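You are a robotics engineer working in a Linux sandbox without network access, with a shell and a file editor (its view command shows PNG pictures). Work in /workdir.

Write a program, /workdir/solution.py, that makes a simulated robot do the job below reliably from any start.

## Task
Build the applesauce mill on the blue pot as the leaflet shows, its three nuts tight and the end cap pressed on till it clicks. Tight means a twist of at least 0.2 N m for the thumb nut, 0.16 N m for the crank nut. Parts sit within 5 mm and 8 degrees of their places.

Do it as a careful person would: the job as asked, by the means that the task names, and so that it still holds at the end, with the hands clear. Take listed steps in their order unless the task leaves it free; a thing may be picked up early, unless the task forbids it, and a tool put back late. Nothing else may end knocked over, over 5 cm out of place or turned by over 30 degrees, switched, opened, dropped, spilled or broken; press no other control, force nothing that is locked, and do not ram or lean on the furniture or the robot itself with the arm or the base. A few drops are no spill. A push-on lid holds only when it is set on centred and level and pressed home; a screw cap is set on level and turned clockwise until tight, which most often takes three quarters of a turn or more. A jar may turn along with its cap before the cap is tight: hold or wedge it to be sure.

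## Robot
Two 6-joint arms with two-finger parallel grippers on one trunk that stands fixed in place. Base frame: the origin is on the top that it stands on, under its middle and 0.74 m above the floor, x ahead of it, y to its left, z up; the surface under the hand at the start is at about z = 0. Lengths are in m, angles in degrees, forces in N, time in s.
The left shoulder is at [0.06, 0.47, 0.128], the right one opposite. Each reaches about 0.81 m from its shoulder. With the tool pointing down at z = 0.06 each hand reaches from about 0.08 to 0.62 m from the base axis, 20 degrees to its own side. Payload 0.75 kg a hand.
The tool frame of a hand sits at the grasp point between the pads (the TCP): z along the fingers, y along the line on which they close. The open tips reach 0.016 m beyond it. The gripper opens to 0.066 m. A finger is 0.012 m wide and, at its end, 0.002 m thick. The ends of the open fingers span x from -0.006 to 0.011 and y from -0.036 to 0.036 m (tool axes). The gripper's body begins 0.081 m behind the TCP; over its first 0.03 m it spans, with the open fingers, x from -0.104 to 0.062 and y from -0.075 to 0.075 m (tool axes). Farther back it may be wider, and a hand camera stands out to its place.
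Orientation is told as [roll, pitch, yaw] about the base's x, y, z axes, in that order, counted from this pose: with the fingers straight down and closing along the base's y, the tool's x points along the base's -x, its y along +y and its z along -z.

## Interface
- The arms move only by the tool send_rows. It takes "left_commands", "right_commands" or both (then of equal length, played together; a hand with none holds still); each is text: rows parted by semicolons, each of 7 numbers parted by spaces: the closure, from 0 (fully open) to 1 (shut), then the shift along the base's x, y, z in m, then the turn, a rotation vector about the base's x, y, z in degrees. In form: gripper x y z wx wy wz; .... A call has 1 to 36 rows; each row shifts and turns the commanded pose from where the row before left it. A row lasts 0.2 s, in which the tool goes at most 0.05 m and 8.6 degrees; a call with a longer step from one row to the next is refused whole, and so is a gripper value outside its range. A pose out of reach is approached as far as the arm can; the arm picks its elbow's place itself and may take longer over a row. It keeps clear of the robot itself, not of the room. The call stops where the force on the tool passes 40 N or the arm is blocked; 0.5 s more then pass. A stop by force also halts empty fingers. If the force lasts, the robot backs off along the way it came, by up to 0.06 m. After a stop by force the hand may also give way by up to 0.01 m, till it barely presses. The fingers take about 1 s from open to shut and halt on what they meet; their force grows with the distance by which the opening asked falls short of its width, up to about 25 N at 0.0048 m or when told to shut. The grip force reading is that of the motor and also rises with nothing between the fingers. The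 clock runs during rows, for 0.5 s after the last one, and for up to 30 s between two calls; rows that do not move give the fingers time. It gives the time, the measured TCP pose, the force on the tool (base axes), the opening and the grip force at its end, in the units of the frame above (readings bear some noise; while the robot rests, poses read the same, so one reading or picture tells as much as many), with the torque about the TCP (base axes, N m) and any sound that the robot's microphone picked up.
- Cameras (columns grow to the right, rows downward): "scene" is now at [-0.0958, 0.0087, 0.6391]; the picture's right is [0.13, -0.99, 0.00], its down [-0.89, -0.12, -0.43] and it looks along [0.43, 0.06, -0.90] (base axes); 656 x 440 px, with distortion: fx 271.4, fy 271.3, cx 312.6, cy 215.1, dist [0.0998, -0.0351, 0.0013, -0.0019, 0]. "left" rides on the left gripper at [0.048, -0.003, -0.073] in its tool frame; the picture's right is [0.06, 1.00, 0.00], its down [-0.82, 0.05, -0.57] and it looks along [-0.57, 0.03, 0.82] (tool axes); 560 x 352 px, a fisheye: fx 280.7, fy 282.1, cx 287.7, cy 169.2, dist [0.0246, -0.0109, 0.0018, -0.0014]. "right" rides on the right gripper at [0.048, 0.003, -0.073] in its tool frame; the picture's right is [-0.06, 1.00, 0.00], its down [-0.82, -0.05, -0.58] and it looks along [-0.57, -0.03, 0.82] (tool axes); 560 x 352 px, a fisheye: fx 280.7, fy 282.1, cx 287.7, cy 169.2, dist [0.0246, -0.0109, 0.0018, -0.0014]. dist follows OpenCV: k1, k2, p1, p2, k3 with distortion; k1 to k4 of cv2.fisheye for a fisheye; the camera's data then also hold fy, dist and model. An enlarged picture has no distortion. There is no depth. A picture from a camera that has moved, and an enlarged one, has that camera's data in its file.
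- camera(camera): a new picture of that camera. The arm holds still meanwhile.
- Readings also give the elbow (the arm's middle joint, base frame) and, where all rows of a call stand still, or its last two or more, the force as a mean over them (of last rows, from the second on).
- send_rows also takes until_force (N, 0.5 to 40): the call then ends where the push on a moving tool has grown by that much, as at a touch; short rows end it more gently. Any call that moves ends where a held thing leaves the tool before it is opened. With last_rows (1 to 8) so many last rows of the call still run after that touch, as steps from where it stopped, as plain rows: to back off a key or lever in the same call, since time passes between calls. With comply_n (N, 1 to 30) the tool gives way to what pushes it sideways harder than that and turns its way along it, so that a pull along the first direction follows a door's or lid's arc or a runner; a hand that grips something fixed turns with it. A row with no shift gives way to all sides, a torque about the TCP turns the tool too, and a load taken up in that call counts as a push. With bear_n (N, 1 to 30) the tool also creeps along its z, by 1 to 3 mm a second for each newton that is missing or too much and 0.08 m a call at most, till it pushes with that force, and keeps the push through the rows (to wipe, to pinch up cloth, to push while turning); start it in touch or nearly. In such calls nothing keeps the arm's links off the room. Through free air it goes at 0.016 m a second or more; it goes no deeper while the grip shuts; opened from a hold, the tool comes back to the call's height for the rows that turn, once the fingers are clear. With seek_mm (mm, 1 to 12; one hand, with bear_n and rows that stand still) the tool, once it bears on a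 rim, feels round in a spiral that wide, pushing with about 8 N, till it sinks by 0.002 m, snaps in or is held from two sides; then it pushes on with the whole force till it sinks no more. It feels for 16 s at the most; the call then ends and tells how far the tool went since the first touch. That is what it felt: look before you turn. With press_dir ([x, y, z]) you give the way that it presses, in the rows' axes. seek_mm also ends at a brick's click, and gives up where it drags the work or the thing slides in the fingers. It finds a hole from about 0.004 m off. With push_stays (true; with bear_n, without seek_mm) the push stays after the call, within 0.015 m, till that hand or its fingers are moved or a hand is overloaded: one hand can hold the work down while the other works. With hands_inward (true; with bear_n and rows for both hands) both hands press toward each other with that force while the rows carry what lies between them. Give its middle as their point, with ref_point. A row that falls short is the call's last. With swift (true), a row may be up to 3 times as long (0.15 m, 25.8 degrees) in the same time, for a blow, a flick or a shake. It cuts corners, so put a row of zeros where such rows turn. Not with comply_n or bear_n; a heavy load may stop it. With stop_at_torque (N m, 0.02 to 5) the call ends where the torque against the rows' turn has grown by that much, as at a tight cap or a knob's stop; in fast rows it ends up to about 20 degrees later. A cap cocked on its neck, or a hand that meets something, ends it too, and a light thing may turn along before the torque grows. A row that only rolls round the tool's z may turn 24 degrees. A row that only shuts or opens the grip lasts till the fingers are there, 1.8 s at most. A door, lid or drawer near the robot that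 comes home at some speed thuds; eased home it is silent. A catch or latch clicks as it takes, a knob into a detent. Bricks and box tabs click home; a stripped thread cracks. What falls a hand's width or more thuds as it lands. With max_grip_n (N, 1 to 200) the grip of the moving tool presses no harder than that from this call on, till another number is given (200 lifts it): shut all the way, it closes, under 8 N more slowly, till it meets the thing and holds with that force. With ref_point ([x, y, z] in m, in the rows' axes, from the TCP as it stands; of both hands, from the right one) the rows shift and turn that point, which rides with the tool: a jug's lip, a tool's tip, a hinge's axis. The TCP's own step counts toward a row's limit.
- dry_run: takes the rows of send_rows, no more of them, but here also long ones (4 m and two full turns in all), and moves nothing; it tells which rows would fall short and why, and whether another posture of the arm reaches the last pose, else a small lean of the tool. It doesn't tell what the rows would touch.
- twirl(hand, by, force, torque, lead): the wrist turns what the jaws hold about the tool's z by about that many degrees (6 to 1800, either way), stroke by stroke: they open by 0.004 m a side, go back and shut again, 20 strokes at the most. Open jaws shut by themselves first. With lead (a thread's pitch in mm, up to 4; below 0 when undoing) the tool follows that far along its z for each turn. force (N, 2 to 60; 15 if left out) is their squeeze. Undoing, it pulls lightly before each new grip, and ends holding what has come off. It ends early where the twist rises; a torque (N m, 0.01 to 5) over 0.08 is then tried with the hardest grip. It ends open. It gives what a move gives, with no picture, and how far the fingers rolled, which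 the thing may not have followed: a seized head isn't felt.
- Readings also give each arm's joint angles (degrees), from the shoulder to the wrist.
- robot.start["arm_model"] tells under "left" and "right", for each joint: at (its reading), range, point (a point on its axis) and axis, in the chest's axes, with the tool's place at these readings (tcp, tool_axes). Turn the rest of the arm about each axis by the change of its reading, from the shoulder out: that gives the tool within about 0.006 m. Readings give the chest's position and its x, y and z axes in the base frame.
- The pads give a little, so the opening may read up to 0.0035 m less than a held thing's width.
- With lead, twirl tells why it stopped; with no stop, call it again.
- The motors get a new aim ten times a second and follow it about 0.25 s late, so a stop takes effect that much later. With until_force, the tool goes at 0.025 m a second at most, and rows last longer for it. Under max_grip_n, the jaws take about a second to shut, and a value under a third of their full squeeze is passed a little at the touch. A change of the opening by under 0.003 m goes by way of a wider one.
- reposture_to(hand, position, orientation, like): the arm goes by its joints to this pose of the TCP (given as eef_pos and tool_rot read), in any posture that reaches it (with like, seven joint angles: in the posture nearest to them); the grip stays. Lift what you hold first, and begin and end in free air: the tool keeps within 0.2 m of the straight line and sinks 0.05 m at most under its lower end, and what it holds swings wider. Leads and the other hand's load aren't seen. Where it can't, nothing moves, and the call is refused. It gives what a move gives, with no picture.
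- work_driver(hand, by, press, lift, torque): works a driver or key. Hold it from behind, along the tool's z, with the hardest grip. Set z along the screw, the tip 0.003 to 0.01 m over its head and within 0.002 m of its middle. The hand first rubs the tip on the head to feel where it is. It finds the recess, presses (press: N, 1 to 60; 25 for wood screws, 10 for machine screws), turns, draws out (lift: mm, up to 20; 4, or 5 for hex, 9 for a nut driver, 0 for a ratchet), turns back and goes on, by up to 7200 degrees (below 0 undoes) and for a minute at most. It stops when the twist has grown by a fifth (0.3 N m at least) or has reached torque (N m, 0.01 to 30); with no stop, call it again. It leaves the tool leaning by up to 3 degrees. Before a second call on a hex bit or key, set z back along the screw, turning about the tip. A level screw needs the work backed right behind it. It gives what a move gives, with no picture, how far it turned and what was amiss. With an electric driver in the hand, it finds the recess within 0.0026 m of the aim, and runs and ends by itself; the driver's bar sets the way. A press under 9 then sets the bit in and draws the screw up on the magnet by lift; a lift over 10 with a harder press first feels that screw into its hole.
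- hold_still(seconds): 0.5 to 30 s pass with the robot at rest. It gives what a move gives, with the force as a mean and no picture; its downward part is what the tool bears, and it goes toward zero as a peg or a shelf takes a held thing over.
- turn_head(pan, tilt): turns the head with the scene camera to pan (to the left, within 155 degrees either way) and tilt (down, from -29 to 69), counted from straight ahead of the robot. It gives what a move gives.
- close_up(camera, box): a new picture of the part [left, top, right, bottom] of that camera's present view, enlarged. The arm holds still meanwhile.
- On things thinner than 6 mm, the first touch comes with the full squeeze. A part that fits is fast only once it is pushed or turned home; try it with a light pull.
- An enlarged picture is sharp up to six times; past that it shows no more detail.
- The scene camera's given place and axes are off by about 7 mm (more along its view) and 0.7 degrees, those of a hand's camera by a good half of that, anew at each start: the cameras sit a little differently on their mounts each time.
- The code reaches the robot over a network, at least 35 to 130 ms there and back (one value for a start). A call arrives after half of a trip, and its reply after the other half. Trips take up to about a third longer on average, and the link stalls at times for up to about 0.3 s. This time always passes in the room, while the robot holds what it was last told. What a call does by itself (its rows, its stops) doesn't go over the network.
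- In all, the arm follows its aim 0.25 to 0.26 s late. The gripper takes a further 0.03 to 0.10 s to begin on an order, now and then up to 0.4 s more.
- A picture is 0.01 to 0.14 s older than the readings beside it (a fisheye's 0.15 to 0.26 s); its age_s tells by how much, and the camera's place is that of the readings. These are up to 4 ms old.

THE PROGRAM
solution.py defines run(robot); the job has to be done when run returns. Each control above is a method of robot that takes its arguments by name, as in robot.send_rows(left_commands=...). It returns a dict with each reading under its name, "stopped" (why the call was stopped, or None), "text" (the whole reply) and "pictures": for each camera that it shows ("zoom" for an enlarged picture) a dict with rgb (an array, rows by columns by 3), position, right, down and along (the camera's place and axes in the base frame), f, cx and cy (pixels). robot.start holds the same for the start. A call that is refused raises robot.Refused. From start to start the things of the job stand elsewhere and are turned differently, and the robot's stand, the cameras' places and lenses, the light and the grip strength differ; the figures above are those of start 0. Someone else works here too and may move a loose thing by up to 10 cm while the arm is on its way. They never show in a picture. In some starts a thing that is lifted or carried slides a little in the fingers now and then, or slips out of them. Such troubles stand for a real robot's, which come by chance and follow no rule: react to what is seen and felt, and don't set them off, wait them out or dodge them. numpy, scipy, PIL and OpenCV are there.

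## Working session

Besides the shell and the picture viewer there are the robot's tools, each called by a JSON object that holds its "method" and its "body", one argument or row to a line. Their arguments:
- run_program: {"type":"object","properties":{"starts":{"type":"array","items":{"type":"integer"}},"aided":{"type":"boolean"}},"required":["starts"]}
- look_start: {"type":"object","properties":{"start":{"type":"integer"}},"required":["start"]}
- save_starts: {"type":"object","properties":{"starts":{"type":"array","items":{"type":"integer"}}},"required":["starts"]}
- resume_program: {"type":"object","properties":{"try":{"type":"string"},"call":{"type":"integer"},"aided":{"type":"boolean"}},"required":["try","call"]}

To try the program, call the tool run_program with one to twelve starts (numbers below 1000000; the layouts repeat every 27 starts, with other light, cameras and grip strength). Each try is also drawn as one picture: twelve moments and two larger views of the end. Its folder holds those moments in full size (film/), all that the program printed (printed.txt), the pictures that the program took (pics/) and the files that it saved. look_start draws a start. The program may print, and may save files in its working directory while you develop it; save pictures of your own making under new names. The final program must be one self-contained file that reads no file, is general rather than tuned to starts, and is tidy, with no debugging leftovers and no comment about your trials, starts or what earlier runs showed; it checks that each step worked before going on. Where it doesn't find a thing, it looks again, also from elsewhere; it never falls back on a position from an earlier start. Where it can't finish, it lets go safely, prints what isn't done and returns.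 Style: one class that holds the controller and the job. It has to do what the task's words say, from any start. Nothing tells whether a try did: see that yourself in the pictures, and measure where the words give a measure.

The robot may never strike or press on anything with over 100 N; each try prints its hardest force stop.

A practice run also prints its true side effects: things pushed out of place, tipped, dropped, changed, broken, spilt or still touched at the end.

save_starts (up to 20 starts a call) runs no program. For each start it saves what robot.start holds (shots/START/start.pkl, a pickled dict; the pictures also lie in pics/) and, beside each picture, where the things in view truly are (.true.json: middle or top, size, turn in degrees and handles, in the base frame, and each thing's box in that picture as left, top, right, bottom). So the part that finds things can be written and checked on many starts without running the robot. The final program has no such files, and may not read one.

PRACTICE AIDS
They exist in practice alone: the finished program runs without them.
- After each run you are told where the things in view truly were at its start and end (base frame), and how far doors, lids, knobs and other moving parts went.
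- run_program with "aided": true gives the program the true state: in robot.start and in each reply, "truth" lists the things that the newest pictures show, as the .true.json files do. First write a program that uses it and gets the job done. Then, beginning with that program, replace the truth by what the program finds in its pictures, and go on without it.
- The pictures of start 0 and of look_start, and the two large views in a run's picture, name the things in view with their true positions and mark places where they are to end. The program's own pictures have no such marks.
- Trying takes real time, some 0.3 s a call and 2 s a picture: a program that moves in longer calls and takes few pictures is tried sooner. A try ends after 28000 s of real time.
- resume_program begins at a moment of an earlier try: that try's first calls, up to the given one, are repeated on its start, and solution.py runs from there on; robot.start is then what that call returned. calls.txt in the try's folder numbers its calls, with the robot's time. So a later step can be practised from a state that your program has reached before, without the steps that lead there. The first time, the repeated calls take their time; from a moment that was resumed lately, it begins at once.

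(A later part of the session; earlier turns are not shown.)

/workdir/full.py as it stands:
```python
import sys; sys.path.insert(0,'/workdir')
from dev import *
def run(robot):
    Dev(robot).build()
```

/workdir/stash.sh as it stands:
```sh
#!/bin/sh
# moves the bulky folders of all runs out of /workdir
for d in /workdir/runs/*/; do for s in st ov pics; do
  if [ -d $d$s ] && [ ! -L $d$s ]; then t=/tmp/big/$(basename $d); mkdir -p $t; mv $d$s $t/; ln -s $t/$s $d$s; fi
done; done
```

{"method": "run_program", "body": {
  "starts": [270,271,272,273,274,275,276,277,278,279,280,281]
}}

```text
start 270: the program ran to its end; ended at 1510 s after 1033 calls; force stops 0; side effects: none; picture: runs/037_start270/film.png
truly, at the start (base frame, m): enamel pot middle [0.288, 0.088, 0.04], turned -85.0 degrees; pot collar middle [0.254, -0.149, 0.009], turned -99.0 degrees; mill bowl middle [0.393, 0.345, 0.051], turned -90.0 degrees; sieve disc middle [0.119, 0.228, 0.011], turned -102.0 degrees; spindle middle [0.499, -0.271, 0.06], turned -70.0 degrees; sweep paddle middle [0.22, -0.306, 0.02], turned 174.0 degrees; spring middle [0.376, -0.388, 0.012], turned -32.0 degrees; thrust washer middle [0.446, 0.136, 0.004], turned 20.0 degrees; bridge bar middle [0.404, -0.179, 0.005], turned -94.0 degrees; bearing bush middle [0.259, 0.26, 0.009], turned -37.0 degrees; crank middle [0.551, -0.185, 0.025], turned -1.0 degrees; wooden grip middle [0.097, -0.111, 0.016], turned -53.0 degrees; thumb nut middle [0.272, 0.418, 0.007], turned 120.0 degrees; thumb nut middle [0.449, 0.072, 0.007], turned 147.0 degrees; crank nut middle [0.444, -0.431, 0.008], turned 45.0 degrees; end cap middle [0.339, -0.321, 0.008], turned 94.0 degrees
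truly, at the end (base frame, m): enamel pot middle [0.289, 0.088, 0.04], turned -85.0 degrees; pot collar middle [0.29, 0.087, 0.083], turned -127.0 degrees; mill bowl middle [0.291, 0.087, 0.125], turned -85.0 degrees; sieve disc middle [0.291, 0.085, 0.089], turned -23.0 degrees; spindle middle [0.29, 0.087, 0.139], turned 2.0 degrees; sweep paddle middle [0.291, 0.086, 0.102], turned -90.0 degrees; spring middle [0.291, 0.086, 0.134], turned 68.0 degrees; thrust washer middle [0.291, 0.087, 0.149], turned 23.0 degrees; bridge bar middle [0.29, 0.087, 0.158], turned -85.0 degrees; bearing bush middle [0.29, 0.088, 0.163], turned 128.0 degrees; crank middle [0.288, 0.12, 0.195], turned 94.0 degrees; wooden grip middle [0.285, 0.15, 0.194], turned -18.0 degrees; thumb nut middle [0.299, -0.003, 0.17], turned 109.0 degrees; thumb nut middle [0.284, 0.177, 0.17], turned -151.0 degrees; crank nut middle [0.29, 0.09, 0.19], turned 100.0 degrees; end cap middle [0.285, 0.152, 0.218], turned -171.0 degrees
Setback: the crank nut is not where it was.
The mill is built.

start 271: the program ran to its end; ended at 1551 s after 1073 calls; force stops 0; side effects: none; picture: runs/037_start271/film.png
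truly, at the start (base frame, m): enamel pot middle [0.291, 0.126, 0.04], turned -89.0 degrees; pot collar middle [0.272, -0.102, 0.009], turned -94.0 degrees; mill bowl middle [0.381, 0.364, 0.051], turned -90.0 degrees; sieve disc middle [0.227, 0.315, 0.011], turned -79.0 degrees; spindle middle [0.417, -0.282, 0.06], turned -100.0 degrees; sweep paddle middle [0.232, -0.271, 0.02], turned 121.0 degrees; spring middle [0.354, -0.226, 0.012], turned 2.0 degrees; thrust washer middle [0.101, 0.342, 0.004], turned -151.0 degrees; bridge bar middle [0.558, -0.174, 0.005], turned 0.0 degrees; bearing bush middle [0.191, 0.402, 0.009], turned 162.0 degrees; crank middle [0.465, -0.109, 0.025], turned 0.0 degrees; wooden grip middle [0.047, -0.192, 0.016], turned 3.0 degrees; thumb nut middle [0.09, 0.147, 0.007], turned -8.0 degrees; thumb nut middle [0.414, 0.162, 0.007], turned 143.0 degrees; crank nut middle [0.434, -0.373, 0.008], turned -68.0 degrees; end cap middle [0.108, -0.077, 0.008], turned -160.0 degrees
truly, at the end (base frame, m): enamel pot middle [0.292, 0.126, 0.04], turned -89.0 degrees; pot collar middle [0.293, 0.126, 0.083], turned -32.0 degrees; mill bowl middle [0.294, 0.124, 0.125], turned -92.0 degrees; sieve disc middle [0.294, 0.123, 0.089], turned -54.0 degrees; spindle middle [0.294, 0.125, 0.139], turned 171.0 degrees; sweep paddle middle [0.294, 0.123, 0.102], turned 80.0 degrees; spring middle [0.294, 0.124, 0.134], turned -3.0 degrees; thrust washer middle [0.294, 0.125, 0.149], turned 97.0 degrees; bridge bar middle [0.294, 0.125, 0.158], turned -92.0 degrees; bearing bush middle [0.294, 0.126, 0.163], turned 145.0 degrees; crank middle [0.295, 0.158, 0.195], turned 88.0 degrees; wooden grip middle [0.296, 0.188, 0.194], turned -3.0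 degrees; thumb nut middle [0.297, 0.214, 0.17], turned 79.0 degrees; thumb nut middle [0.292, 0.035, 0.17], turned -85.0 degrees; crank nut middle [0.294, 0.127, 0.19], turned -159.0 degrees; end cap middle [0.296, 0.19, 0.218], turned -131.0 degrees
Setback: the bar is not between the fingers.
The mill is built.

start 272: the program ran to its end; ended at 1624 s after 1082 calls; force stops 0; side effects: none; picture: runs/037_start272/film.png
truly, at the start (base frame, m): enamel pot middle [0.38, 0.096, 0.04], turned 178.0 degrees; pot collar middle [0.26, -0.112, 0.009], turned -92.0 degrees; mill bowl middle [0.366, 0.452, 0.051], turned -94.0 degrees; sieve disc middle [0.153, 0.111, 0.011], turned -131.0 degrees; spindle middle [0.442, -0.285, 0.06], turned -106.0 degrees; sweep paddle middle [0.151, -0.282, 0.02], turned 129.0 degrees; spring middle [0.616, -0.292, 0.012], turned -98.0 degrees; thrust washer middle [0.15, 0.261, 0.004], turned -175.0 degrees; bridge bar middle [0.403, -0.116, 0.005], turned -89.0 degrees; bearing bush middle [0.233, 0.439, 0.009], turned 28.0 degrees; crank middle [0.459, -0.072, 0.025], turned -92.0 degrees; wooden grip middle [0.464, -0.176, 0.016], turned 34.0 degrees; thumb nut middle [0.385, 0.302, 0.007], turned -40.0 degrees; thumb nut middle [0.217, 0.232, 0.007], turned -61.0 degrees; crank nut middle [0.62, -0.216, 0.008], turned -20.0 degrees; end cap middle [0.345, -0.307, 0.008], turned -105.0 degrees
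truly, at the end (base frame, m): enamel pot middle [0.38, 0.097, 0.04], turned 178.0 degrees; pot collar middle [0.38, 0.098, 0.083], turned -36.0 degrees; mill bowl middle [0.382, 0.099, 0.125], turned 179.0 degrees; sieve disc middle [0.384, 0.1, 0.089], turned -144.0 degrees; spindle middle [0.382, 0.1, 0.139], turned -90.0 degrees; sweep paddle middle [0.383, 0.1, 0.102], turned 179.0 degrees; bridge bar middle [0.382, 0.1, 0.158], turned -1.0 degrees; bearing bush middle [0.381, 0.1, 0.163], turned 9.0 degrees; crank middle [0.349, 0.101, 0.196], turned 180.0 degrees; wooden grip middle [0.318, 0.101, 0.194], turned 65.0 degrees; thumb nut middle [0.472, 0.098, 0.17], turned -132.0 degrees; thumb nut middle [0.292, 0.1, 0.17], turned -123.0 degrees; crank nut middle [0.38, 0.1, 0.19], turned 21.0 degrees; end cap middle [0.317, 0.102, 0.218], turned -93.0 degrees; shipping label middle [0.333, 0.685, 0.075], turned -90.0 degrees; blue pop stick middle [0.274, -0.675, 0.047], turned -90.0 degrees
Setback: the paddle is not where it was.
The mill is built.

start 273: the program ran to its end; ended at 1606 s after 1048 calls; force stops 0; side effects: none; picture: runs/037_start273/film.png
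truly, at the start (base frame, m): enamel pot middle [0.273, 0.091, 0.04], turned -4.0 degrees; pot collar middle [0.225, -0.13, 0.009], turned -105.0 degrees; mill bowl middle [0.393, 0.345, 0.051], turned -90.0 degrees; sieve disc middle [0.236, 0.275, 0.011], turned -84.0 degrees; spindle middle [0.425, -0.322, 0.06], turned -77.0 degrees; sweep paddle middle [0.116, -0.337, 0.02], turned 101.0 degrees; spring middle [0.423, -0.427, 0.012], turned -89.0 degrees; thrust washer middle [0.169, 0.375, 0.004], turned 0.0 degrees; bridge bar middle [0.377, -0.13, 0.005], turned -95.0 degrees; bearing bush middle [0.099, 0.137, 0.009], turned 104.0 degrees; crank middle [0.458, -0.115, 0.025], turned -87.0 degrees; wooden grip middle [0.212, -0.274, 0.016], turned 78.0 degrees; thumb nut middle [0.263, 0.421, 0.007], turned 151.0 degrees; thumb nut middle [0.232, 0.364, 0.007], turned 172.0 degrees; crank nut middle [0.496, -0.223, 0.008], turned -119.0 degrees; end cap middle [0.417, -0.386, 0.008], turned -46.0 degrees
truly, at the end (base frame, m): enamel pot middle [0.273, 0.09, 0.04], turned -4.0 degrees; pot collar middle [0.274, 0.089, 0.083], turned -171.0 degrees; mill bowl middle [0.276, 0.089, 0.125], turned 176.0 degrees; sieve disc middle [0.277, 0.088, 0.089], turned -142.0 degrees; spindle middle [0.276, 0.089, 0.139], turned 172.0 degrees; sweep paddle middle [0.277, 0.089, 0.102], turned -7.0 degrees; spring middle [0.277, 0.089, 0.134], turned -124.0 degrees; thrust washer middle [0.277, 0.09, 0.149], turned -144.0 degrees; bridge bar middle [0.277, 0.089, 0.158], turned 176.0 degrees; bearing bush middle [0.276, 0.09, 0.163], turned -128.0 degrees; crank middle [0.244, 0.092, 0.196], turned 177.0 degrees; wooden grip middle [0.214, 0.093, 0.195], turned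 139.0 degrees; thumb nut middle [0.186, 0.095, 0.17], turned -18.0 degrees; thumb nut middle [0.366, 0.082, 0.17], turned 107.0 degrees; crank nut middle [0.275, 0.09, 0.19], turned -136.0 degrees; end cap middle [0.213, 0.094, 0.219], turned -18.0 degrees
The mill is built.

start 274: the program ran to its end; ended at 1491 s after 1027 calls; force stops 0; side effects: none; picture: runs/037_start274/film.png
truly, at the start (base frame, m): enamel pot middle [0.294, 0.085, 0.04], turned -90.0 degrees; pot collar middle [0.275, -0.144, 0.009], turned -85.0 degrees; mill bowl middle [0.393, 0.345, 0.051], turned -90.0 degrees; sieve disc middle [0.229, 0.301, 0.011], turned 153.0 degrees; spindle middle [0.382, -0.337, 0.06], turned -66.0 degrees; sweep paddle middle [0.27, -0.323, 0.02], turned -8.0 degrees; spring middle [0.514, -0.321, 0.012], turned 120.0 degrees; thrust washer middle [0.25, 0.451, 0.004], turned -41.0 degrees; bridge bar middle [0.413, -0.168, 0.005], turned -90.0 degrees; bearing bush middle [0.026, 0.285, 0.009], turned 13.0 degrees; crank middle [0.421, -0.003, 0.025], turned 105.0 degrees; wooden grip middle [0.03, -0.128, 0.016], turned 145.0 degrees; thumb nut middle [0.122, 0.02, 0.007], turned 129.0 degrees; thumb nut middle [0.415, 0.198, 0.007], turned 109.0 degrees; crank nut middle [0.534, -0.196, 0.008], turned -43.0 degrees; end cap middle [0.127, -0.161, 0.008], turned -127.0 degrees
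truly, at the end (base frame, m): enamel pot middle [0.295, 0.084, 0.04], turned -90.0 degrees; pot collar middle [0.296, 0.083, 0.083], turned -148.0 degrees; mill bowl middle [0.297, 0.082, 0.125], turned -89.0 degrees; sieve disc middle [0.297, 0.08, 0.089], turned -161.0 degrees; spindle middle [0.297, 0.083, 0.139], turned 172.0 degrees; sweep paddle middle [0.297, 0.081, 0.102], turned -98.0 degrees; spring middle [0.297, 0.081, 0.134], turned 104.0 degrees; thrust washer middle [0.297, 0.082, 0.149], turned 97.0 degrees; bridge bar middle [0.297, 0.083, 0.158], turned -88.0 degrees; bearing bush middle [0.297, 0.083, 0.163], turned 80.0 degrees; crank middle [0.299, 0.116, 0.195], turned 87.0 degrees; wooden grip middle [0.3, 0.145, 0.194], turned -88.0 degrees; thumb nut middle [0.295, 0.172, 0.17], turned 147.0 degrees; thumb nut middle [0.299, -0.008, 0.17], turned 66.0 degrees; crank nut middle [0.297, 0.085, 0.19], turned 179.0 degrees; end cap middle [0.3, 0.148, 0.217], turned -83.0 degrees
Setback: the collar is not where it was.
The mill is built.

start 275: the program ran to its end; ended at 1691 s after 1177 calls; force stops 0; side effects: none; picture: runs/037_start275/film.png
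truly, at the start (base frame, m): enamel pot middle [0.3, 0.083, 0.04], turned -81.0 degrees; pot collar middle [0.33, -0.142, 0.009], turned -88.0 degrees; mill bowl middle [0.445, 0.359, 0.051], turned -91.0 degrees; sieve disc middle [0.28, 0.481, 0.011], turned -119.0 degrees; spindle middle [0.498, -0.325, 0.06], turned -90.0 degrees; sweep paddle middle [0.089, -0.194, 0.02], turned -81.0 degrees; spring middle [0.208, -0.203, 0.012], turned 125.0 degrees; thrust washer middle [0.072, 0.261, 0.004], turned 158.0 degrees; bridge bar middle [0.478, -0.158, 0.005], turned -93.0 degrees; bearing bush middle [0.144, 0.161, 0.009], turned 136.0 degrees; crank middle [0.459, 0.043, 0.025], turned -175.0 degrees; wooden grip middle [0.68, -0.174, 0.016], turned -70.0 degrees; thumb nut middle [0.123, 0.293, 0.007], turned -131.0 degrees; thumb nut middle [0.258, 0.27, 0.007], turned 119.0 degrees; crank nut middle [0.621, -0.24, 0.008], turned 23.0 degrees; end cap middle [0.353, -0.281, 0.008], turned 65.0 degrees
truly, at the end (base frame, m): enamel pot middle [0.301, 0.087, 0.04], turned -79.0 degrees; pot collar middle [0.303, 0.087, 0.083], turned -82.0 degrees; mill bowl middle [0.302, 0.086, 0.125], turned -87.0 degrees; sieve disc middle [0.303, 0.084, 0.089], turned -115.0 degrees; spindle middle [0.302, 0.086, 0.139], turned -86.0 degrees; sweep paddle middle [0.302, 0.085, 0.102], turned -83.0 degrees; spring middle [0.301, 0.085, 0.134], turned 105.0 degrees; thrust washer middle [0.301, 0.086, 0.149], turned 151.0 degrees; bridge bar middle [0.302, 0.085, 0.158], turned 94.0 degrees; bearing bush middle [0.302, 0.086, 0.163], turned 127.0 degrees; crank middle [0.299, 0.119, 0.196], turned 94.0 degrees; wooden grip middle [0.297, 0.149, 0.194], turned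 84.0 degrees; thumb nut middle [0.297, 0.175, 0.17], turned -75.0 degrees; thumb nut middle [0.308, -0.004, 0.17], turned 141.0 degrees; crank nut middle [0.301, 0.088, 0.19], turned 3.0 degrees; end cap middle [0.297, 0.15, 0.218], turned 144.0 degrees
Setback: the collar is not where it was.
Setback: the bar is not where it should be.
The mill is built.

start 276: the program ran to its end; ended at 1432 s after 990 calls; force stops 0; side effects: none; picture: runs/037_start276/film.png
truly, at the start (base frame, m): enamel pot middle [0.424, 0.185, 0.04], turned 72.0 degrees; pot collar middle [0.316, -0.045, 0.009], turned -90.0 degrees; mill bowl middle [0.481, 0.536, 0.051], turned 9.0 degrees; sieve disc middle [0.201, 0.505, 0.011], turned 20.0 degrees; spindle middle [0.499, -0.228, 0.06], turned -92.0 degrees; sweep paddle middle [0.157, -0.103, 0.02], turned -30.0 degrees; spring middle [0.61, -0.249, 0.012], turned -63.0 degrees; thrust washer middle [0.281, 0.204, 0.004], turned -87.0 degrees; bridge bar middle [0.455, -0.073, 0.005], turned -89.0 degrees; bearing bush middle [0.507, 0.397, 0.009], turned 108.0 degrees; crank middle [0.547, -0.13, 0.025], turned 2.0 degrees; wooden grip middle [0.402, -0.265, 0.016], turned -150.0 degrees; thumb nut middle [0.31, 0.578, 0.007], turned -171.0 degrees; thumb nut middle [0.275, 0.373, 0.007], turned -116.0 degrees; crank nut middle [0.613, -0.193, 0.008], turned 58.0 degrees; end cap middle [0.509, -0.022, 0.008], turned -105.0 degrees
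truly, at the end (base frame, m): enamel pot middle [0.424, 0.185, 0.04], turned 72.0 degrees; pot collar middle [0.422, 0.184, 0.083], turned -36.0 degrees; mill bowl middle [0.42, 0.184, 0.125], turned 72.0 degrees; sieve disc middle [0.42, 0.182, 0.089], turned 0.0 degrees; spindle middle [0.42, 0.184, 0.139], turned -113.0 degrees; sweep paddle middle [0.42, 0.183, 0.102], turned -112.0 degrees; spring middle [0.42, 0.184, 0.134], turned 90.0 degrees; thrust washer middle [0.419, 0.185, 0.149], turned -99.0 degrees; bridge bar middle [0.42, 0.185, 0.158], turned -108.0 degrees; bearing bush middle [0.419, 0.185, 0.163], turned 104.0 degrees; crank middle [0.429, 0.217, 0.195], turned 72.0 degrees; wooden grip middle [0.439, 0.245, 0.194], turned -62.0 degrees; thumb nut middle [0.393, 0.098, 0.17], turned 63.0 degrees; thumb nut middle [0.448, 0.27, 0.17], turned -106.0 degrees; crank nut middle [0.42, 0.187, 0.19], turned -4.0 degrees; end cap middle [0.438, 0.247, 0.218], turned -47.0 degrees
The mill is built.

start 277: the program ran to its end; ended at 1568 s after 1116 calls; force stops 0; side effects: none; picture: runs/037_start277/film.png
truly, at the start (base frame, m): enamel pot middle [0.305, 0.091, 0.04], turned -86.0 degrees; pot collar middle [0.235, -0.164, 0.009], turned -106.0 degrees; mill bowl middle [0.394, 0.354, 0.051], turned -89.0 degrees; sieve disc middle [0.06, 0.208, 0.011], turned -23.0 degrees; spindle middle [0.456, -0.316, 0.06], turned -85.0 degrees; sweep paddle middle [0.16, -0.341, 0.02], turned -8.0 degrees; spring middle [0.577, -0.264, 0.012], turned -167.0 degrees; thrust washer middle [0.183, 0.175, 0.004], turned 44.0 degrees; bridge bar middle [0.43, -0.145, 0.005], turned -86.0 degrees; bearing bush middle [0.23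, 0.489, 0.009], turned -155.0 degrees; crank middle [0.352, -0.345, 0.025], turned -113.0 degrees; wooden grip middle [0.412, -0.403, 0.016], turned 173.0 degrees; thumb nut middle [0.186, 0.35, 0.007], turned 5.0 degrees; thumb nut middle [0.238, 0.364, 0.007], turned -100.0 degrees; crank nut middle [0.437, 0.041, 0.008], turned 51.0 degrees; end cap middle [0.606, -0.321, 0.008], turned -173.0 degrees
truly, at the end (base frame, m): enamel pot middle [0.349, 0.182, 0.04], turned -85.0 degrees; pot collar middle [0.348, 0.181, 0.083], turned -25.0 degrees; mill bowl middle [0.349, 0.181, 0.125], turned -84.0 degrees; sieve disc middle [0.349, 0.178, 0.089], turned 78.0 degrees; spindle middle [0.348, 0.18, 0.139], turned 0.0 degrees; sweep paddle middle [0.349, 0.179, 0.102], turned -92.0 degrees; spring middle [0.349, 0.18, 0.134], turned 29.0 degrees; thrust washer middle [0.348, 0.18, 0.149], turned 48.0 degrees; bridge bar middle [0.348, 0.18, 0.158], turned 97.0 degrees; bearing bush middle [0.348, 0.181, 0.163], turned 86.0 degrees; crank middle [0.345, 0.213, 0.196], turned 96.0 degrees; wooden grip middle [0.341, 0.243, 0.194], turned -117.0 degrees; thumb nut middle [0.358, 0.091, 0.17], turned 27.0 degrees; thumb nut middle [0.339, 0.27, 0.17], turned -103.0 degrees; crank nut middle [0.348, 0.183, 0.19], turned -32.0 degrees; end cap middle [0.341, 0.244, 0.218], turned 151.0 degrees
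Setback: the right arm was stopped: stopped in row 11 (right hand): the held thing left the tool; the commanded pose is now the measured one.
Setback: the pot is not where it should be.
The mill is built.

start 278: the program ran to its end; ended at 1569 s after 1087 calls; force stops 0; side effects: none; picture: runs/037_start278/film.png
truly, at the start (base frame, m): enamel pot middle [0.269, 0.067, 0.04], turned -96.0 degrees; pot collar middle [0.261, -0.166, 0.009], turned -90.0 degrees; mill bowl middle [0.389, 0.366, 0.051], turned -93.0 degrees; sieve disc middle [0.232, 0.269, 0.011], turned -89.0 degrees; spindle middle [0.435, -0.313, 0.06], turned -78.0 degrees; sweep paddle middle [0.223, -0.35, 0.02], turned 1.0 degrees; spring middle [0.36, -0.286, 0.012], turned -104.0 degrees; thrust washer middle [0.186, 0.402, 0.004], turned -138.0 degrees; bridge bar middle [0.446, -0.158, 0.005], turned -87.0 degrees; bearing bush middle [0.139, 0.325, 0.009], turned -178.0 degrees; crank middle [0.435, 0.029, 0.025], turned 77.0 degrees; wooden grip middle [0.639, -0.285, 0.016], turned -24.0 degrees; thumb nut middle [0.265, 0.449, 0.007], turned -100.0 degrees; thumb nut middle [0.271, 0.352, 0.007], turned -71.0 degrees; crank nut middle [0.516, -0.196, 0.008], turned -97.0 degrees; end cap middle [0.379, -0.21, 0.008], turned -15.0 degrees
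truly, at the end (base frame, m): enamel pot middle [0.269, 0.067, 0.04], turned -97.0 degrees; pot collar middle [0.271, 0.067, 0.083], turned -97.0 degrees; mill bowl middle [0.273, 0.067, 0.125], turned -96.0 degrees; sieve disc middle [0.272, 0.065, 0.089], turned -81.0 degrees; sweep paddle middle [0.273, 0.065, 0.102], turned -99.0 degrees; spring middle [0.273, 0.066, 0.134], turned 24.0 degrees; thrust washer middle [0.273, 0.066, 0.149], turned -165.0 degrees; bridge bar middle [0.273, 0.066, 0.158], turned 84.0 degrees; bearing bush middle [0.273, 0.067, 0.163], turned 167.0 degrees; crank middle [0.277, 0.099, 0.196], turned 84.0 degrees; wooden grip middle [0.281, 0.129, 0.195], turned 171.0 degrees; thumb nut middle [0.282, 0.156, 0.17], turned -137.0 degrees; thumb nut middle [0.263, -0.023, 0.17], turned 8.0 degrees; crank nut middle [0.274, 0.068, 0.19], turned 72.0 degrees; end cap middle [0.281, 0.13, 0.219], turned 53.0 degrees; shipping label middle [0.283, 0.635, 0.075], turned -90.0 degrees
The mill is built.

start 279: the program ran to its end; ended at 1457 s after 984 calls; force stops 0; side effects: none; picture: runs/037_start279/film.png
truly, at the start (base frame, m): enamel pot middle [0.283, 0.05, 0.04], turned 178.0 degrees; pot collar middle [0.247, -0.144, 0.009], turned 3.0 degrees; mill bowl middle [0.488, 0.428, 0.051], turned 100.0 degrees; sieve disc middle [0.397, 0.207, 0.011], turned 11.0 degrees; spindle middle [0.406, -0.309, 0.06], turned -90.0 degrees; sweep paddle middle [0.251, -0.314, 0.02], turned 14.0 degrees; spring middle [0.444, -0.016, 0.012], turned -40.0 degrees; thrust washer middle [0.304, 0.206, 0.004], turned -100.0 degrees; bridge bar middle [0.432, -0.149, 0.005], turned -91.0 degrees; bearing bush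 middle [0.19, 0.234, 0.009], turned 158.0 degrees; crank middle [0.537, -0.311, 0.025], turned -152.0 degrees; wooden grip middle [0.381, -0.133, 0.016], turned 167.0 degrees; thumb nut middle [0.333, 0.459, 0.007], turned 37.0 degrees; thumb nut middle [0.335, 0.394, 0.007], turned -101.0 degrees; crank nut middle [0.446, 0.034, 0.008], turned -7.0 degrees; end cap middle [0.494, 0.038, 0.008], turned 161.0 degrees
truly, at the end (base frame, m): enamel pot middle [0.283, 0.05, 0.04], turned 178.0 degrees; pot collar middle [0.282, 0.052, 0.083], turned 29.0 degrees; mill bowl middle [0.283, 0.053, 0.125], turned 0.0 degrees; sieve disc middle [0.285, 0.053, 0.089], turned -28.0 degrees; spindle middle [0.284, 0.052, 0.139], turned 85.0 degrees; sweep paddle middle [0.285, 0.052, 0.102], turned 172.0 degrees; spring middle [0.284, 0.052, 0.134], turned 103.0 degrees; thrust washer middle [0.283, 0.052, 0.149], turned -76.0 degrees; bridge bar middle [0.284, 0.052, 0.158], turned -180.0 degrees; bearing bush middle [0.284, 0.052, 0.163], turned -165.0 degrees; crank middle [0.251, 0.053, 0.196], turned 179.0 degrees; wooden grip middle [0.222, 0.054, 0.195], turned -132.0 degrees; thumb nut middle [0.193, 0.052, 0.17], turned -84.0 degrees; thumb nut middle [0.373, 0.053, 0.17], turned -176.0 degrees; crank nut middle [0.282, 0.052, 0.19], turned 76.0 degrees; end cap middle [0.22, 0.053, 0.219], turned 161.0 degrees
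The mill is built.

start 280: the program ran to its end; ended at 1602 s after 1072 calls; force stops 0; side effects: none; picture: runs/037_start280/film.png
truly, at the start (base frame, m): enamel pot middle [0.344, 0.093, 0.04], turned 2.0 degrees; pot collar middle [0.151, -0.105, 0.009], turned -88.0 degrees; mill bowl middle [0.387, 0.317, 0.051], turned 96.0 degrees; sieve disc middle [0.122, 0.092, 0.011], turned -71.0 degrees; spindle middle [0.552, -0.27, 0.06], turned -117.0 degrees; sweep paddle middle [0.24, -0.329, 0.02], turned 18.0 degrees; spring middle [0.286, -0.188, 0.012], turned 54.0 degrees; thrust washer middle [0.237, 0.328, 0.004], turned -10.0 degrees; bridge bar middle [0.429, -0.194, 0.005], turned 176.0 degrees; bearing bush middle [0.132, 0.365, 0.009], turned -179.0 degrees; crank middle [0.315, -0.068, 0.025], turned 126.0 degrees; wooden grip middle [0.443, -0.392, 0.016], turned -86.0 degrees; thumb nut middle [0.033, 0.25, 0.007], turned 111.0 degrees; thumb nut middle [0.265, 0.231, 0.007], turned 119.0 degrees; crank nut middle [0.417, -0.31, 0.008], turned -1.0 degrees; end cap middle [0.024, -0.242, 0.008], turned 7.0 degrees
truly, at the end (base frame, m): enamel pot middle [0.345, 0.093, 0.04], turned 2.0 degrees; pot collar middle [0.345, 0.095, 0.083], turned -137.0 degrees; mill bowl middle [0.346, 0.096, 0.125], turned 4.0 degrees; sieve disc middle [0.348, 0.096, 0.089], turned -66.0 degrees; spindle middle [0.346, 0.096, 0.139], turned -1.0 degrees; sweep paddle middle [0.348, 0.096, 0.102], turned 179.0 degrees; spring middle [0.347, 0.096, 0.134], turned -167.0 degrees; thrust washer middle [0.346, 0.096, 0.149], turned -67.0 degrees; bridge bar middle [0.347, 0.097, 0.158], turned 4.0 degrees; bearing bush middle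 [0.346, 0.096, 0.163], turned 59.0 degrees; crank middle [0.314, 0.092, 0.196], turned -173.0 degrees; wooden grip middle [0.284, 0.088, 0.195], turned -63.0 degrees; thumb nut middle [0.256, 0.09, 0.17], turned 96.0 degrees; thumb nut middle [0.436, 0.102, 0.17], turned -61.0 degrees; crank nut middle [0.345, 0.096, 0.19], turned 137.0 degrees; end cap middle [0.283, 0.088, 0.219], turned -4.0 degrees
Setback: the collar is not in the fingers.
Setback: the left arm was stopped: stopped in row 10 (left hand): the held thing left the tool; the commanded pose is now the measured one.
The mill is built.

start 281: the program ran to its end; ended at 1618 s after 1091 calls; force stops 0; side effects: none; picture: runs/037_start281/film.png
truly, at the start (base frame, m): enamel pot middle [0.364, 0.126, 0.04], turned -89.0 degrees; pot collar middle [0.27, -0.112, 0.009], turned -91.0 degrees; mill bowl middle [0.428, 0.424, 0.051], turned -82.0 degrees; sieve disc middle [0.2, 0.371, 0.011], turned -161.0 degrees; spindle middle [0.538, -0.277, 0.06], turned -95.0 degrees; sweep paddle middle [0.159, -0.267, 0.02], turned -1.0 degrees; spring middle [0.2, -0.341, 0.012], turned 49.0 degrees; thrust washer middle [0.206, 0.126, 0.004], turned -3.0 degrees; bridge bar middle [0.443, -0.12, 0.005], turned -89.0 degrees; bearing bush middle [0.218, 0.532, 0.009], turned 138.0 degrees; crank middle [0.504, -0.015, 0.025], turned 67.0 degrees; wooden grip middle [0.563, -0.117, 0.016], turned 100.0 degrees; thumb nut middle [0.233, 0.196, 0.007], turned -116.0 degrees; thumb nut middle [0.428, 0.265, 0.007], turned 1.0 degrees; crank nut middle [0.508, 0.118, 0.008], turned -147.0 degrees; end cap middle [0.397, -0.256, 0.008], turned -53.0 degrees
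truly, at the end (base frame, m): enamel pot middle [0.364, 0.126, 0.04], turned -89.0 degrees; pot collar middle [0.366, 0.126, 0.083], turned -22.0 degrees; mill bowl middle [0.366, 0.127, 0.125], turned -91.0 degrees; sieve disc middle [0.367, 0.125, 0.089], turned -126.0 degrees; spindle middle [0.367, 0.127, 0.139], turned 84.0 degrees; sweep paddle middle [0.367, 0.126, 0.102], turned 84.0 degrees; spring middle [0.367, 0.126, 0.134], turned -125.0 degrees; thrust washer middle [0.367, 0.128, 0.149], turned -153.0 degrees; bridge bar middle [0.367, 0.128, 0.158], turned 89.0 degrees; bearing bush middle [0.367, 0.128, 0.163], turned -34.0 degrees; crank middle [0.366, 0.161, 0.195], turned 91.0 degrees; wooden grip middle [0.366, 0.191, 0.193], turned 172.0 degrees; thumb nut middle [0.364, 0.037, 0.17], turned 63.0 degrees; thumb nut middle [0.369, 0.217, 0.17], turned -49.0 degrees; crank nut middle [0.367, 0.13, 0.19], turned 14.0 degrees; end cap middle [0.365, 0.193, 0.217], turned 24.0 degrees
Setback: the collar is not where it was.
Setback: the first thumb nut is not between the fingers.
The mill is built.
```

```bash
cd /workdir && du -sh runs && ./stash.sh; cp mill.py mill_037.py; ls runs/037_start275; ls runs/037_start275/pics/ | wc -l; du -sh runs
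```

```text
1.1G	runs
calls.txt
film
film.png
pics
printed.txt
solution.py
542
53M	runs
```

View /workdir/runs/037_start275/film.png

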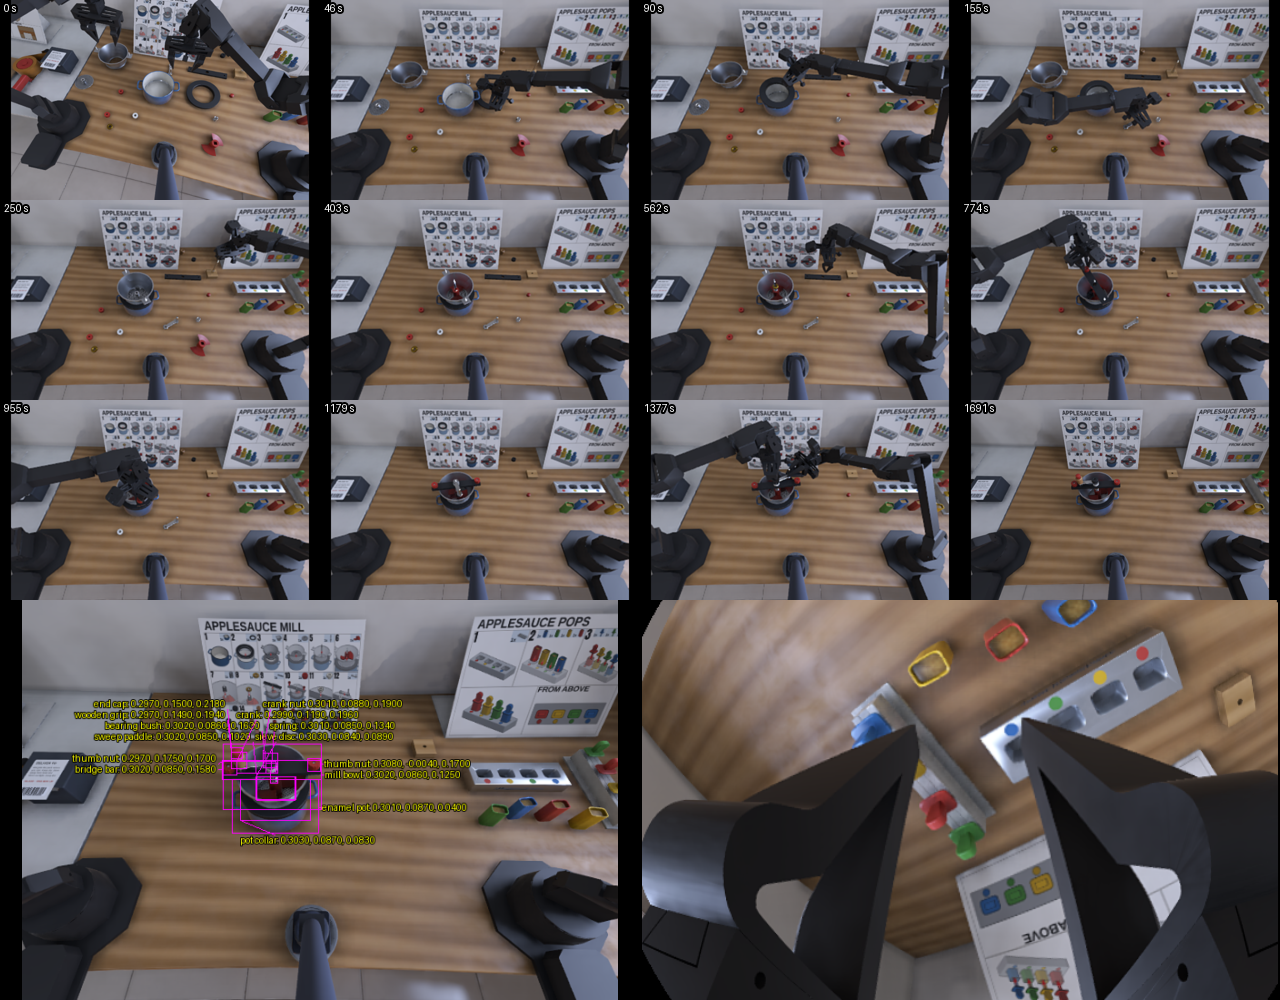

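```bash
cd /workdir && ls runs && cmp mill.py solution.py && cmp mill.py mill_037.py; cat runs/037_start275/printed.txt; ls runs/037_start275/pics/ | tail -30; grep -c . runs/037_start275/calls.txt; head -5 runs/037_start275/calls.txt | cut -c1-200
```

```text
002_start1
004_start1
037_start270
037_start271
037_start272
037_start273
037_start274
037_start275
037_start276
037_start277
037_start278
037_start279
037_start280
037_start281
Setback: the collar is not where it was.
Setback: the bar is not where it should be.
The mill is built.
931_zoom.json
931_zoom.png
938_zoom.json
938_zoom.png
940_zoom.json
940_zoom.png
943_zoom.json
943_zoom.png
944_zoom.json
944_zoom.png
952_zoom.json
952_zoom.png
956_zoom.json
956_zoom.png
958_zoom.json
958_zoom.png
964_zoom.json
964_zoom.png
972_zoom.json
972_zoom.png
976_zoom.json
976_zoom.png
978_zoom.json
978_zoom.png
982_zoom.json
982_zoom.png
985_zoom.json
985_zoom.png
995_zoom.json
995_zoom.png
1177
1 1.1 s reposture_to
2 1.1 s close_up
3 6.8 s send_rows
4 7.6 s reposture_to
5 8.3 s reposture_to
```

```bash
cd /workdir && grep -n hold_still runs/037_start2*/calls.txt; cat mont.py; ls runs/037_start280/pics/ | grep png | sort -n | awk -F_ '{printf "%s ",$1}' | cut -c1-900
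```

```text
runs/037_start270/calls.txt:713:713 1026.7 s hold_still
runs/037_start271/calls.txt:654:654 913.7 s hold_still
runs/037_start272/calls.txt:184:184 266.7 s hold_still
runs/037_start274/calls.txt:40:40 45.4 s hold_still
runs/037_start275/calls.txt:40:40 45.1 s hold_still
runs/037_start275/calls.txt:604:604 850.4 s hold_still
runs/037_start277/calls.txt:47:47 54.4 s hold_still
runs/037_start277/calls.txt:79:79 94.5 s hold_still
runs/037_start280/calls.txt:46:46 55.4 s hold_still
runs/037_start280/calls.txt:325:325 472.4 s hold_still
runs/037_start281/calls.txt:40:40 43.7 s hold_still
runs/037_start281/calls.txt:524:524 773.4 s hold_still
import sys, cv2, numpy as np
def mont(files, cols, out, scale=1.0, labels=None):
    ims=[]
    for i,f in enumerate(files):
        im=cv2.imread(f) if isinstance(f,str) else f.copy()
        im=cv2.resize(im,None,fx=scale,fy=scale,interpolation=cv2.INTER_AREA if scale<1 else cv2.INTER_CUBIC)
        lab=labels[i] if labels else (f if isinstance(f,str) else '')
        cv2.putText(im,lab[-34:],(4,14),0,0.45,(0,0,0),3);cv2.putText(im,lab[-34:],(4,14),0,0.45,(0,255,255),1)
        ims.append(im)
    h=max(i.shape[0] for i in ims);w=max(i.shape[1] for i in ims)
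    rows=(len(ims)+cols-1)//cols
    M=np.zeros((rows*h,cols*w,3),np.uint8)
    for k,i in enumerate(ims):
        M[k//cols*h:k//cols*h+i.shape[0],k%cols*w:k%cols*w+i.shape[1]]=i
    cv2.imwrite(out,M)
if __name__=='__main__':
    mont(sys.argv[4:],int(sys.argv[2]),sys.argv[1],float(sys.argv[3]))
000 000 000 002 007 012 013 014 015 016 017 018 019 020 021 022 023 025 026 027 028 029 031 032 033 034 035 036 037 038 039 043 045 062 063 064 065 066 067 068 069 073 075 084 086 089 090 100 104 108 110 113 121 125 127 128 136 140 144 147 149 157 159 161 162 172 177 180 183 185 193 196 198 199 211 216 219 222 224 231 234 244 246 253 255 257 258 270 284 288 291 294 296 302 304 314 317 324 326 328 329 345 349 352 355 357 364 374 375 376 377 378 379 380 381 382 383 385 387 394 397 399 400 414 421 426 429 431 433 438 442 451 453 460 463 465 466 476 480 484 486 488 495 497 499 500 506 511 513 517 525 531 541 549 556 563 581 604 606 608 614 616 618 619 626 630 632 635 642 649 658 665 672 679 697 722 724 727 735 738 740 747 750 752 753 765 773 777 781 783 785 792 794 796 797 807 811 814 816 818 824 826 836 838 845 847 849 850 858 862 864 867 874 876 880 888 892 895 900 905 912 920 929 938 944 
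```

```bash
cd /workdir && sed -n '36,48p;312,335p' runs/037_start280/calls.txt | tr '\n' ';'; echo; sed -n '36,48p' runs/037_start277/calls.txt | tr '\n' ';'; p=runs/037_start280/pics; q=runs/037_start277/pics; ls $q/ | grep png | sort -n | awk -F_ '{printf "%s ",$1}' | cut -c1-200; ls runs/037_start271/pics/6[45]*png runs/037_start281/pics/5[12]*png runs/037_start275/pics/{59,60}*png| tr '\n' ' '
```

```text
36 43.4 s send_rows;37 43.5 s close_up;38 46.0 s send_rows;39 46.1 s close_up;40 47.3 s send_rows;41 48.5 s send_rows;42 49.5 s send_rows;43 50.5 s send_rows;44 51.8 s send_rows;45 53.8 s send_rows;46 55.4 s hold_still;47 56.6 s send_rows;48 57.5 s reposture_to;312 451.6 s close_up;313 457.2 s send_rows;314 457.3 s close_up;315 459.5 s send_rows;316 459.6 s close_up;317 461.0 s send_rows;318 462.0 s send_rows;319 463.1 s send_rows;320 464.1 s send_rows;321 465.7 s send_rows;322 467.7 s send_rows;323 467.8 s close_up;324 470.8 s send_rows;325 472.4 s hold_still;326 473.6 s send_rows;327 474.5 s reposture_to;328 479.6 s send_rows;329 480.4 s reposture_to;330 481.6 s send_rows;331 482.5 s reposture_to;332 482.6 s close_up;333 482.7 s close_up;334 482.8 s close_up;335 483.0 s close_up;
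36 40.7 s send_rows;37 40.8 s close_up;38 43.0 s send_rows;39 43.0 s close_up;40 44.2 s send_rows;41 45.4 s send_rows;42 46.3 s send_rows;43 47.7 s send_rows;44 49.6 s send_rows;45 49.7 s close_up;46 52.8 s send_rows;47 54.4 s hold_still;48 55.3 s send_rows;000 000 000 002 007 012 013 014 015 016 017 018 019 020 021 022 023 025 026 027 028 029 031 032 033 034 035 036 037 038 039 043 045 052 064 065 066 067 068 069 070 071 074 076 084 088 091 092 101 102 
runs/037_start271/pics/643_zoom.png runs/037_start271/pics/652_zoom.png runs/037_start271/pics/659_zoom.png runs/037_start281/pics/514_zoom.png runs/037_start281/pics/521_zoom.png runs/037_start281/pics/528_zoom.png ls: cannot access 'runs/037_start275/pics/59*png': No such file or directory
ls: cannot access 'runs/037_start275/pics/60*png': No such file or directory
```

```bash
cd /workdir && cp full.py solution.py && cat sm.py lg.sh lo.sh && (nohup sh -c 'while true; do sleep 600; du -s /workdir/runs >> /tmp/du.log; done' >/dev/null 2>&1 &)
```

```text
import sys,glob,re
for d in sorted(glob.glob('/workdir/runs/%s*'%sys.argv[1])):
    out=[];last=None;cnt=0
    for l in open(d+'/log.txt'):
        w=l.split(None,3)
        if not l[0].isdigit() or len(w)<4: continue
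        k,r=w[2],w[3].strip().replace('first thumb nut','tn1').replace('second thumb nut','tn2')
        if k=='LINE':
            n,h=r.rsplit(' ',1)
            if last==n: cnt+=1
            else: last,cnt,first=n,1,w[0]
            if cnt>1+(n in('washer','bush')):
                t='%s %s x%d@%s'%(first,n,cnt,h)
                if out and out[-1].startswith(first+' '+n+' x'): out[-1]=t
                else: out.append(t)
        elif k=='SURVEY' and (not r.startswith('[]') or w[0]!='35'): out.append(w[0]+' SURVEY '+r.split('[array')[0].split('[None')[0])
        elif k in('MISHAP','MOVED','STIR') or k=='REVIEW' and '[]' not in r: out.append(w[0]+' '+k[:3]+' '+r.replace('RuntimeError','')[:90])
        elif k=='TEXT' and 'left the tool' not in r: out.append(w[0]+' '+re.sub(r'send_rows None|hand out of reach, approached as far as the arm can','',r)[:110])
    print(d.split('/')[-1],'; '.join(out))
#!/bin/sh
# lg.sh RUN from to [width]
awk -v a=$2 -v b=$3 '$1>=a && $1<=b' /workdir/runs/$1*/log.txt | grep -v 'None \["[a-z]* joints allow' | sed 's/  */ /g;s/\[ /[/g;s/\. / /g;s/first thumb nut/tn1/g;s/second thumb nut/tn2/g' | cut -c1-${4:-230}
#!/bin/sh
# lo.sh RUN from to: compact log
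/workdir/lg.sh $1 $2 $3 400 | sed -E 's/lead \[[^]]*\] F \[[^],]*, [^],]*, ([^]]*)\]/F\1/; s/ n[0-9]+//g; s/^([0-9]+) [0-9]+ /\1 /; s/PIC [0-9]+ //; s/ q0\./ ./g' | grep -vE "TRUE" | cut -c1-${4:-150}
```

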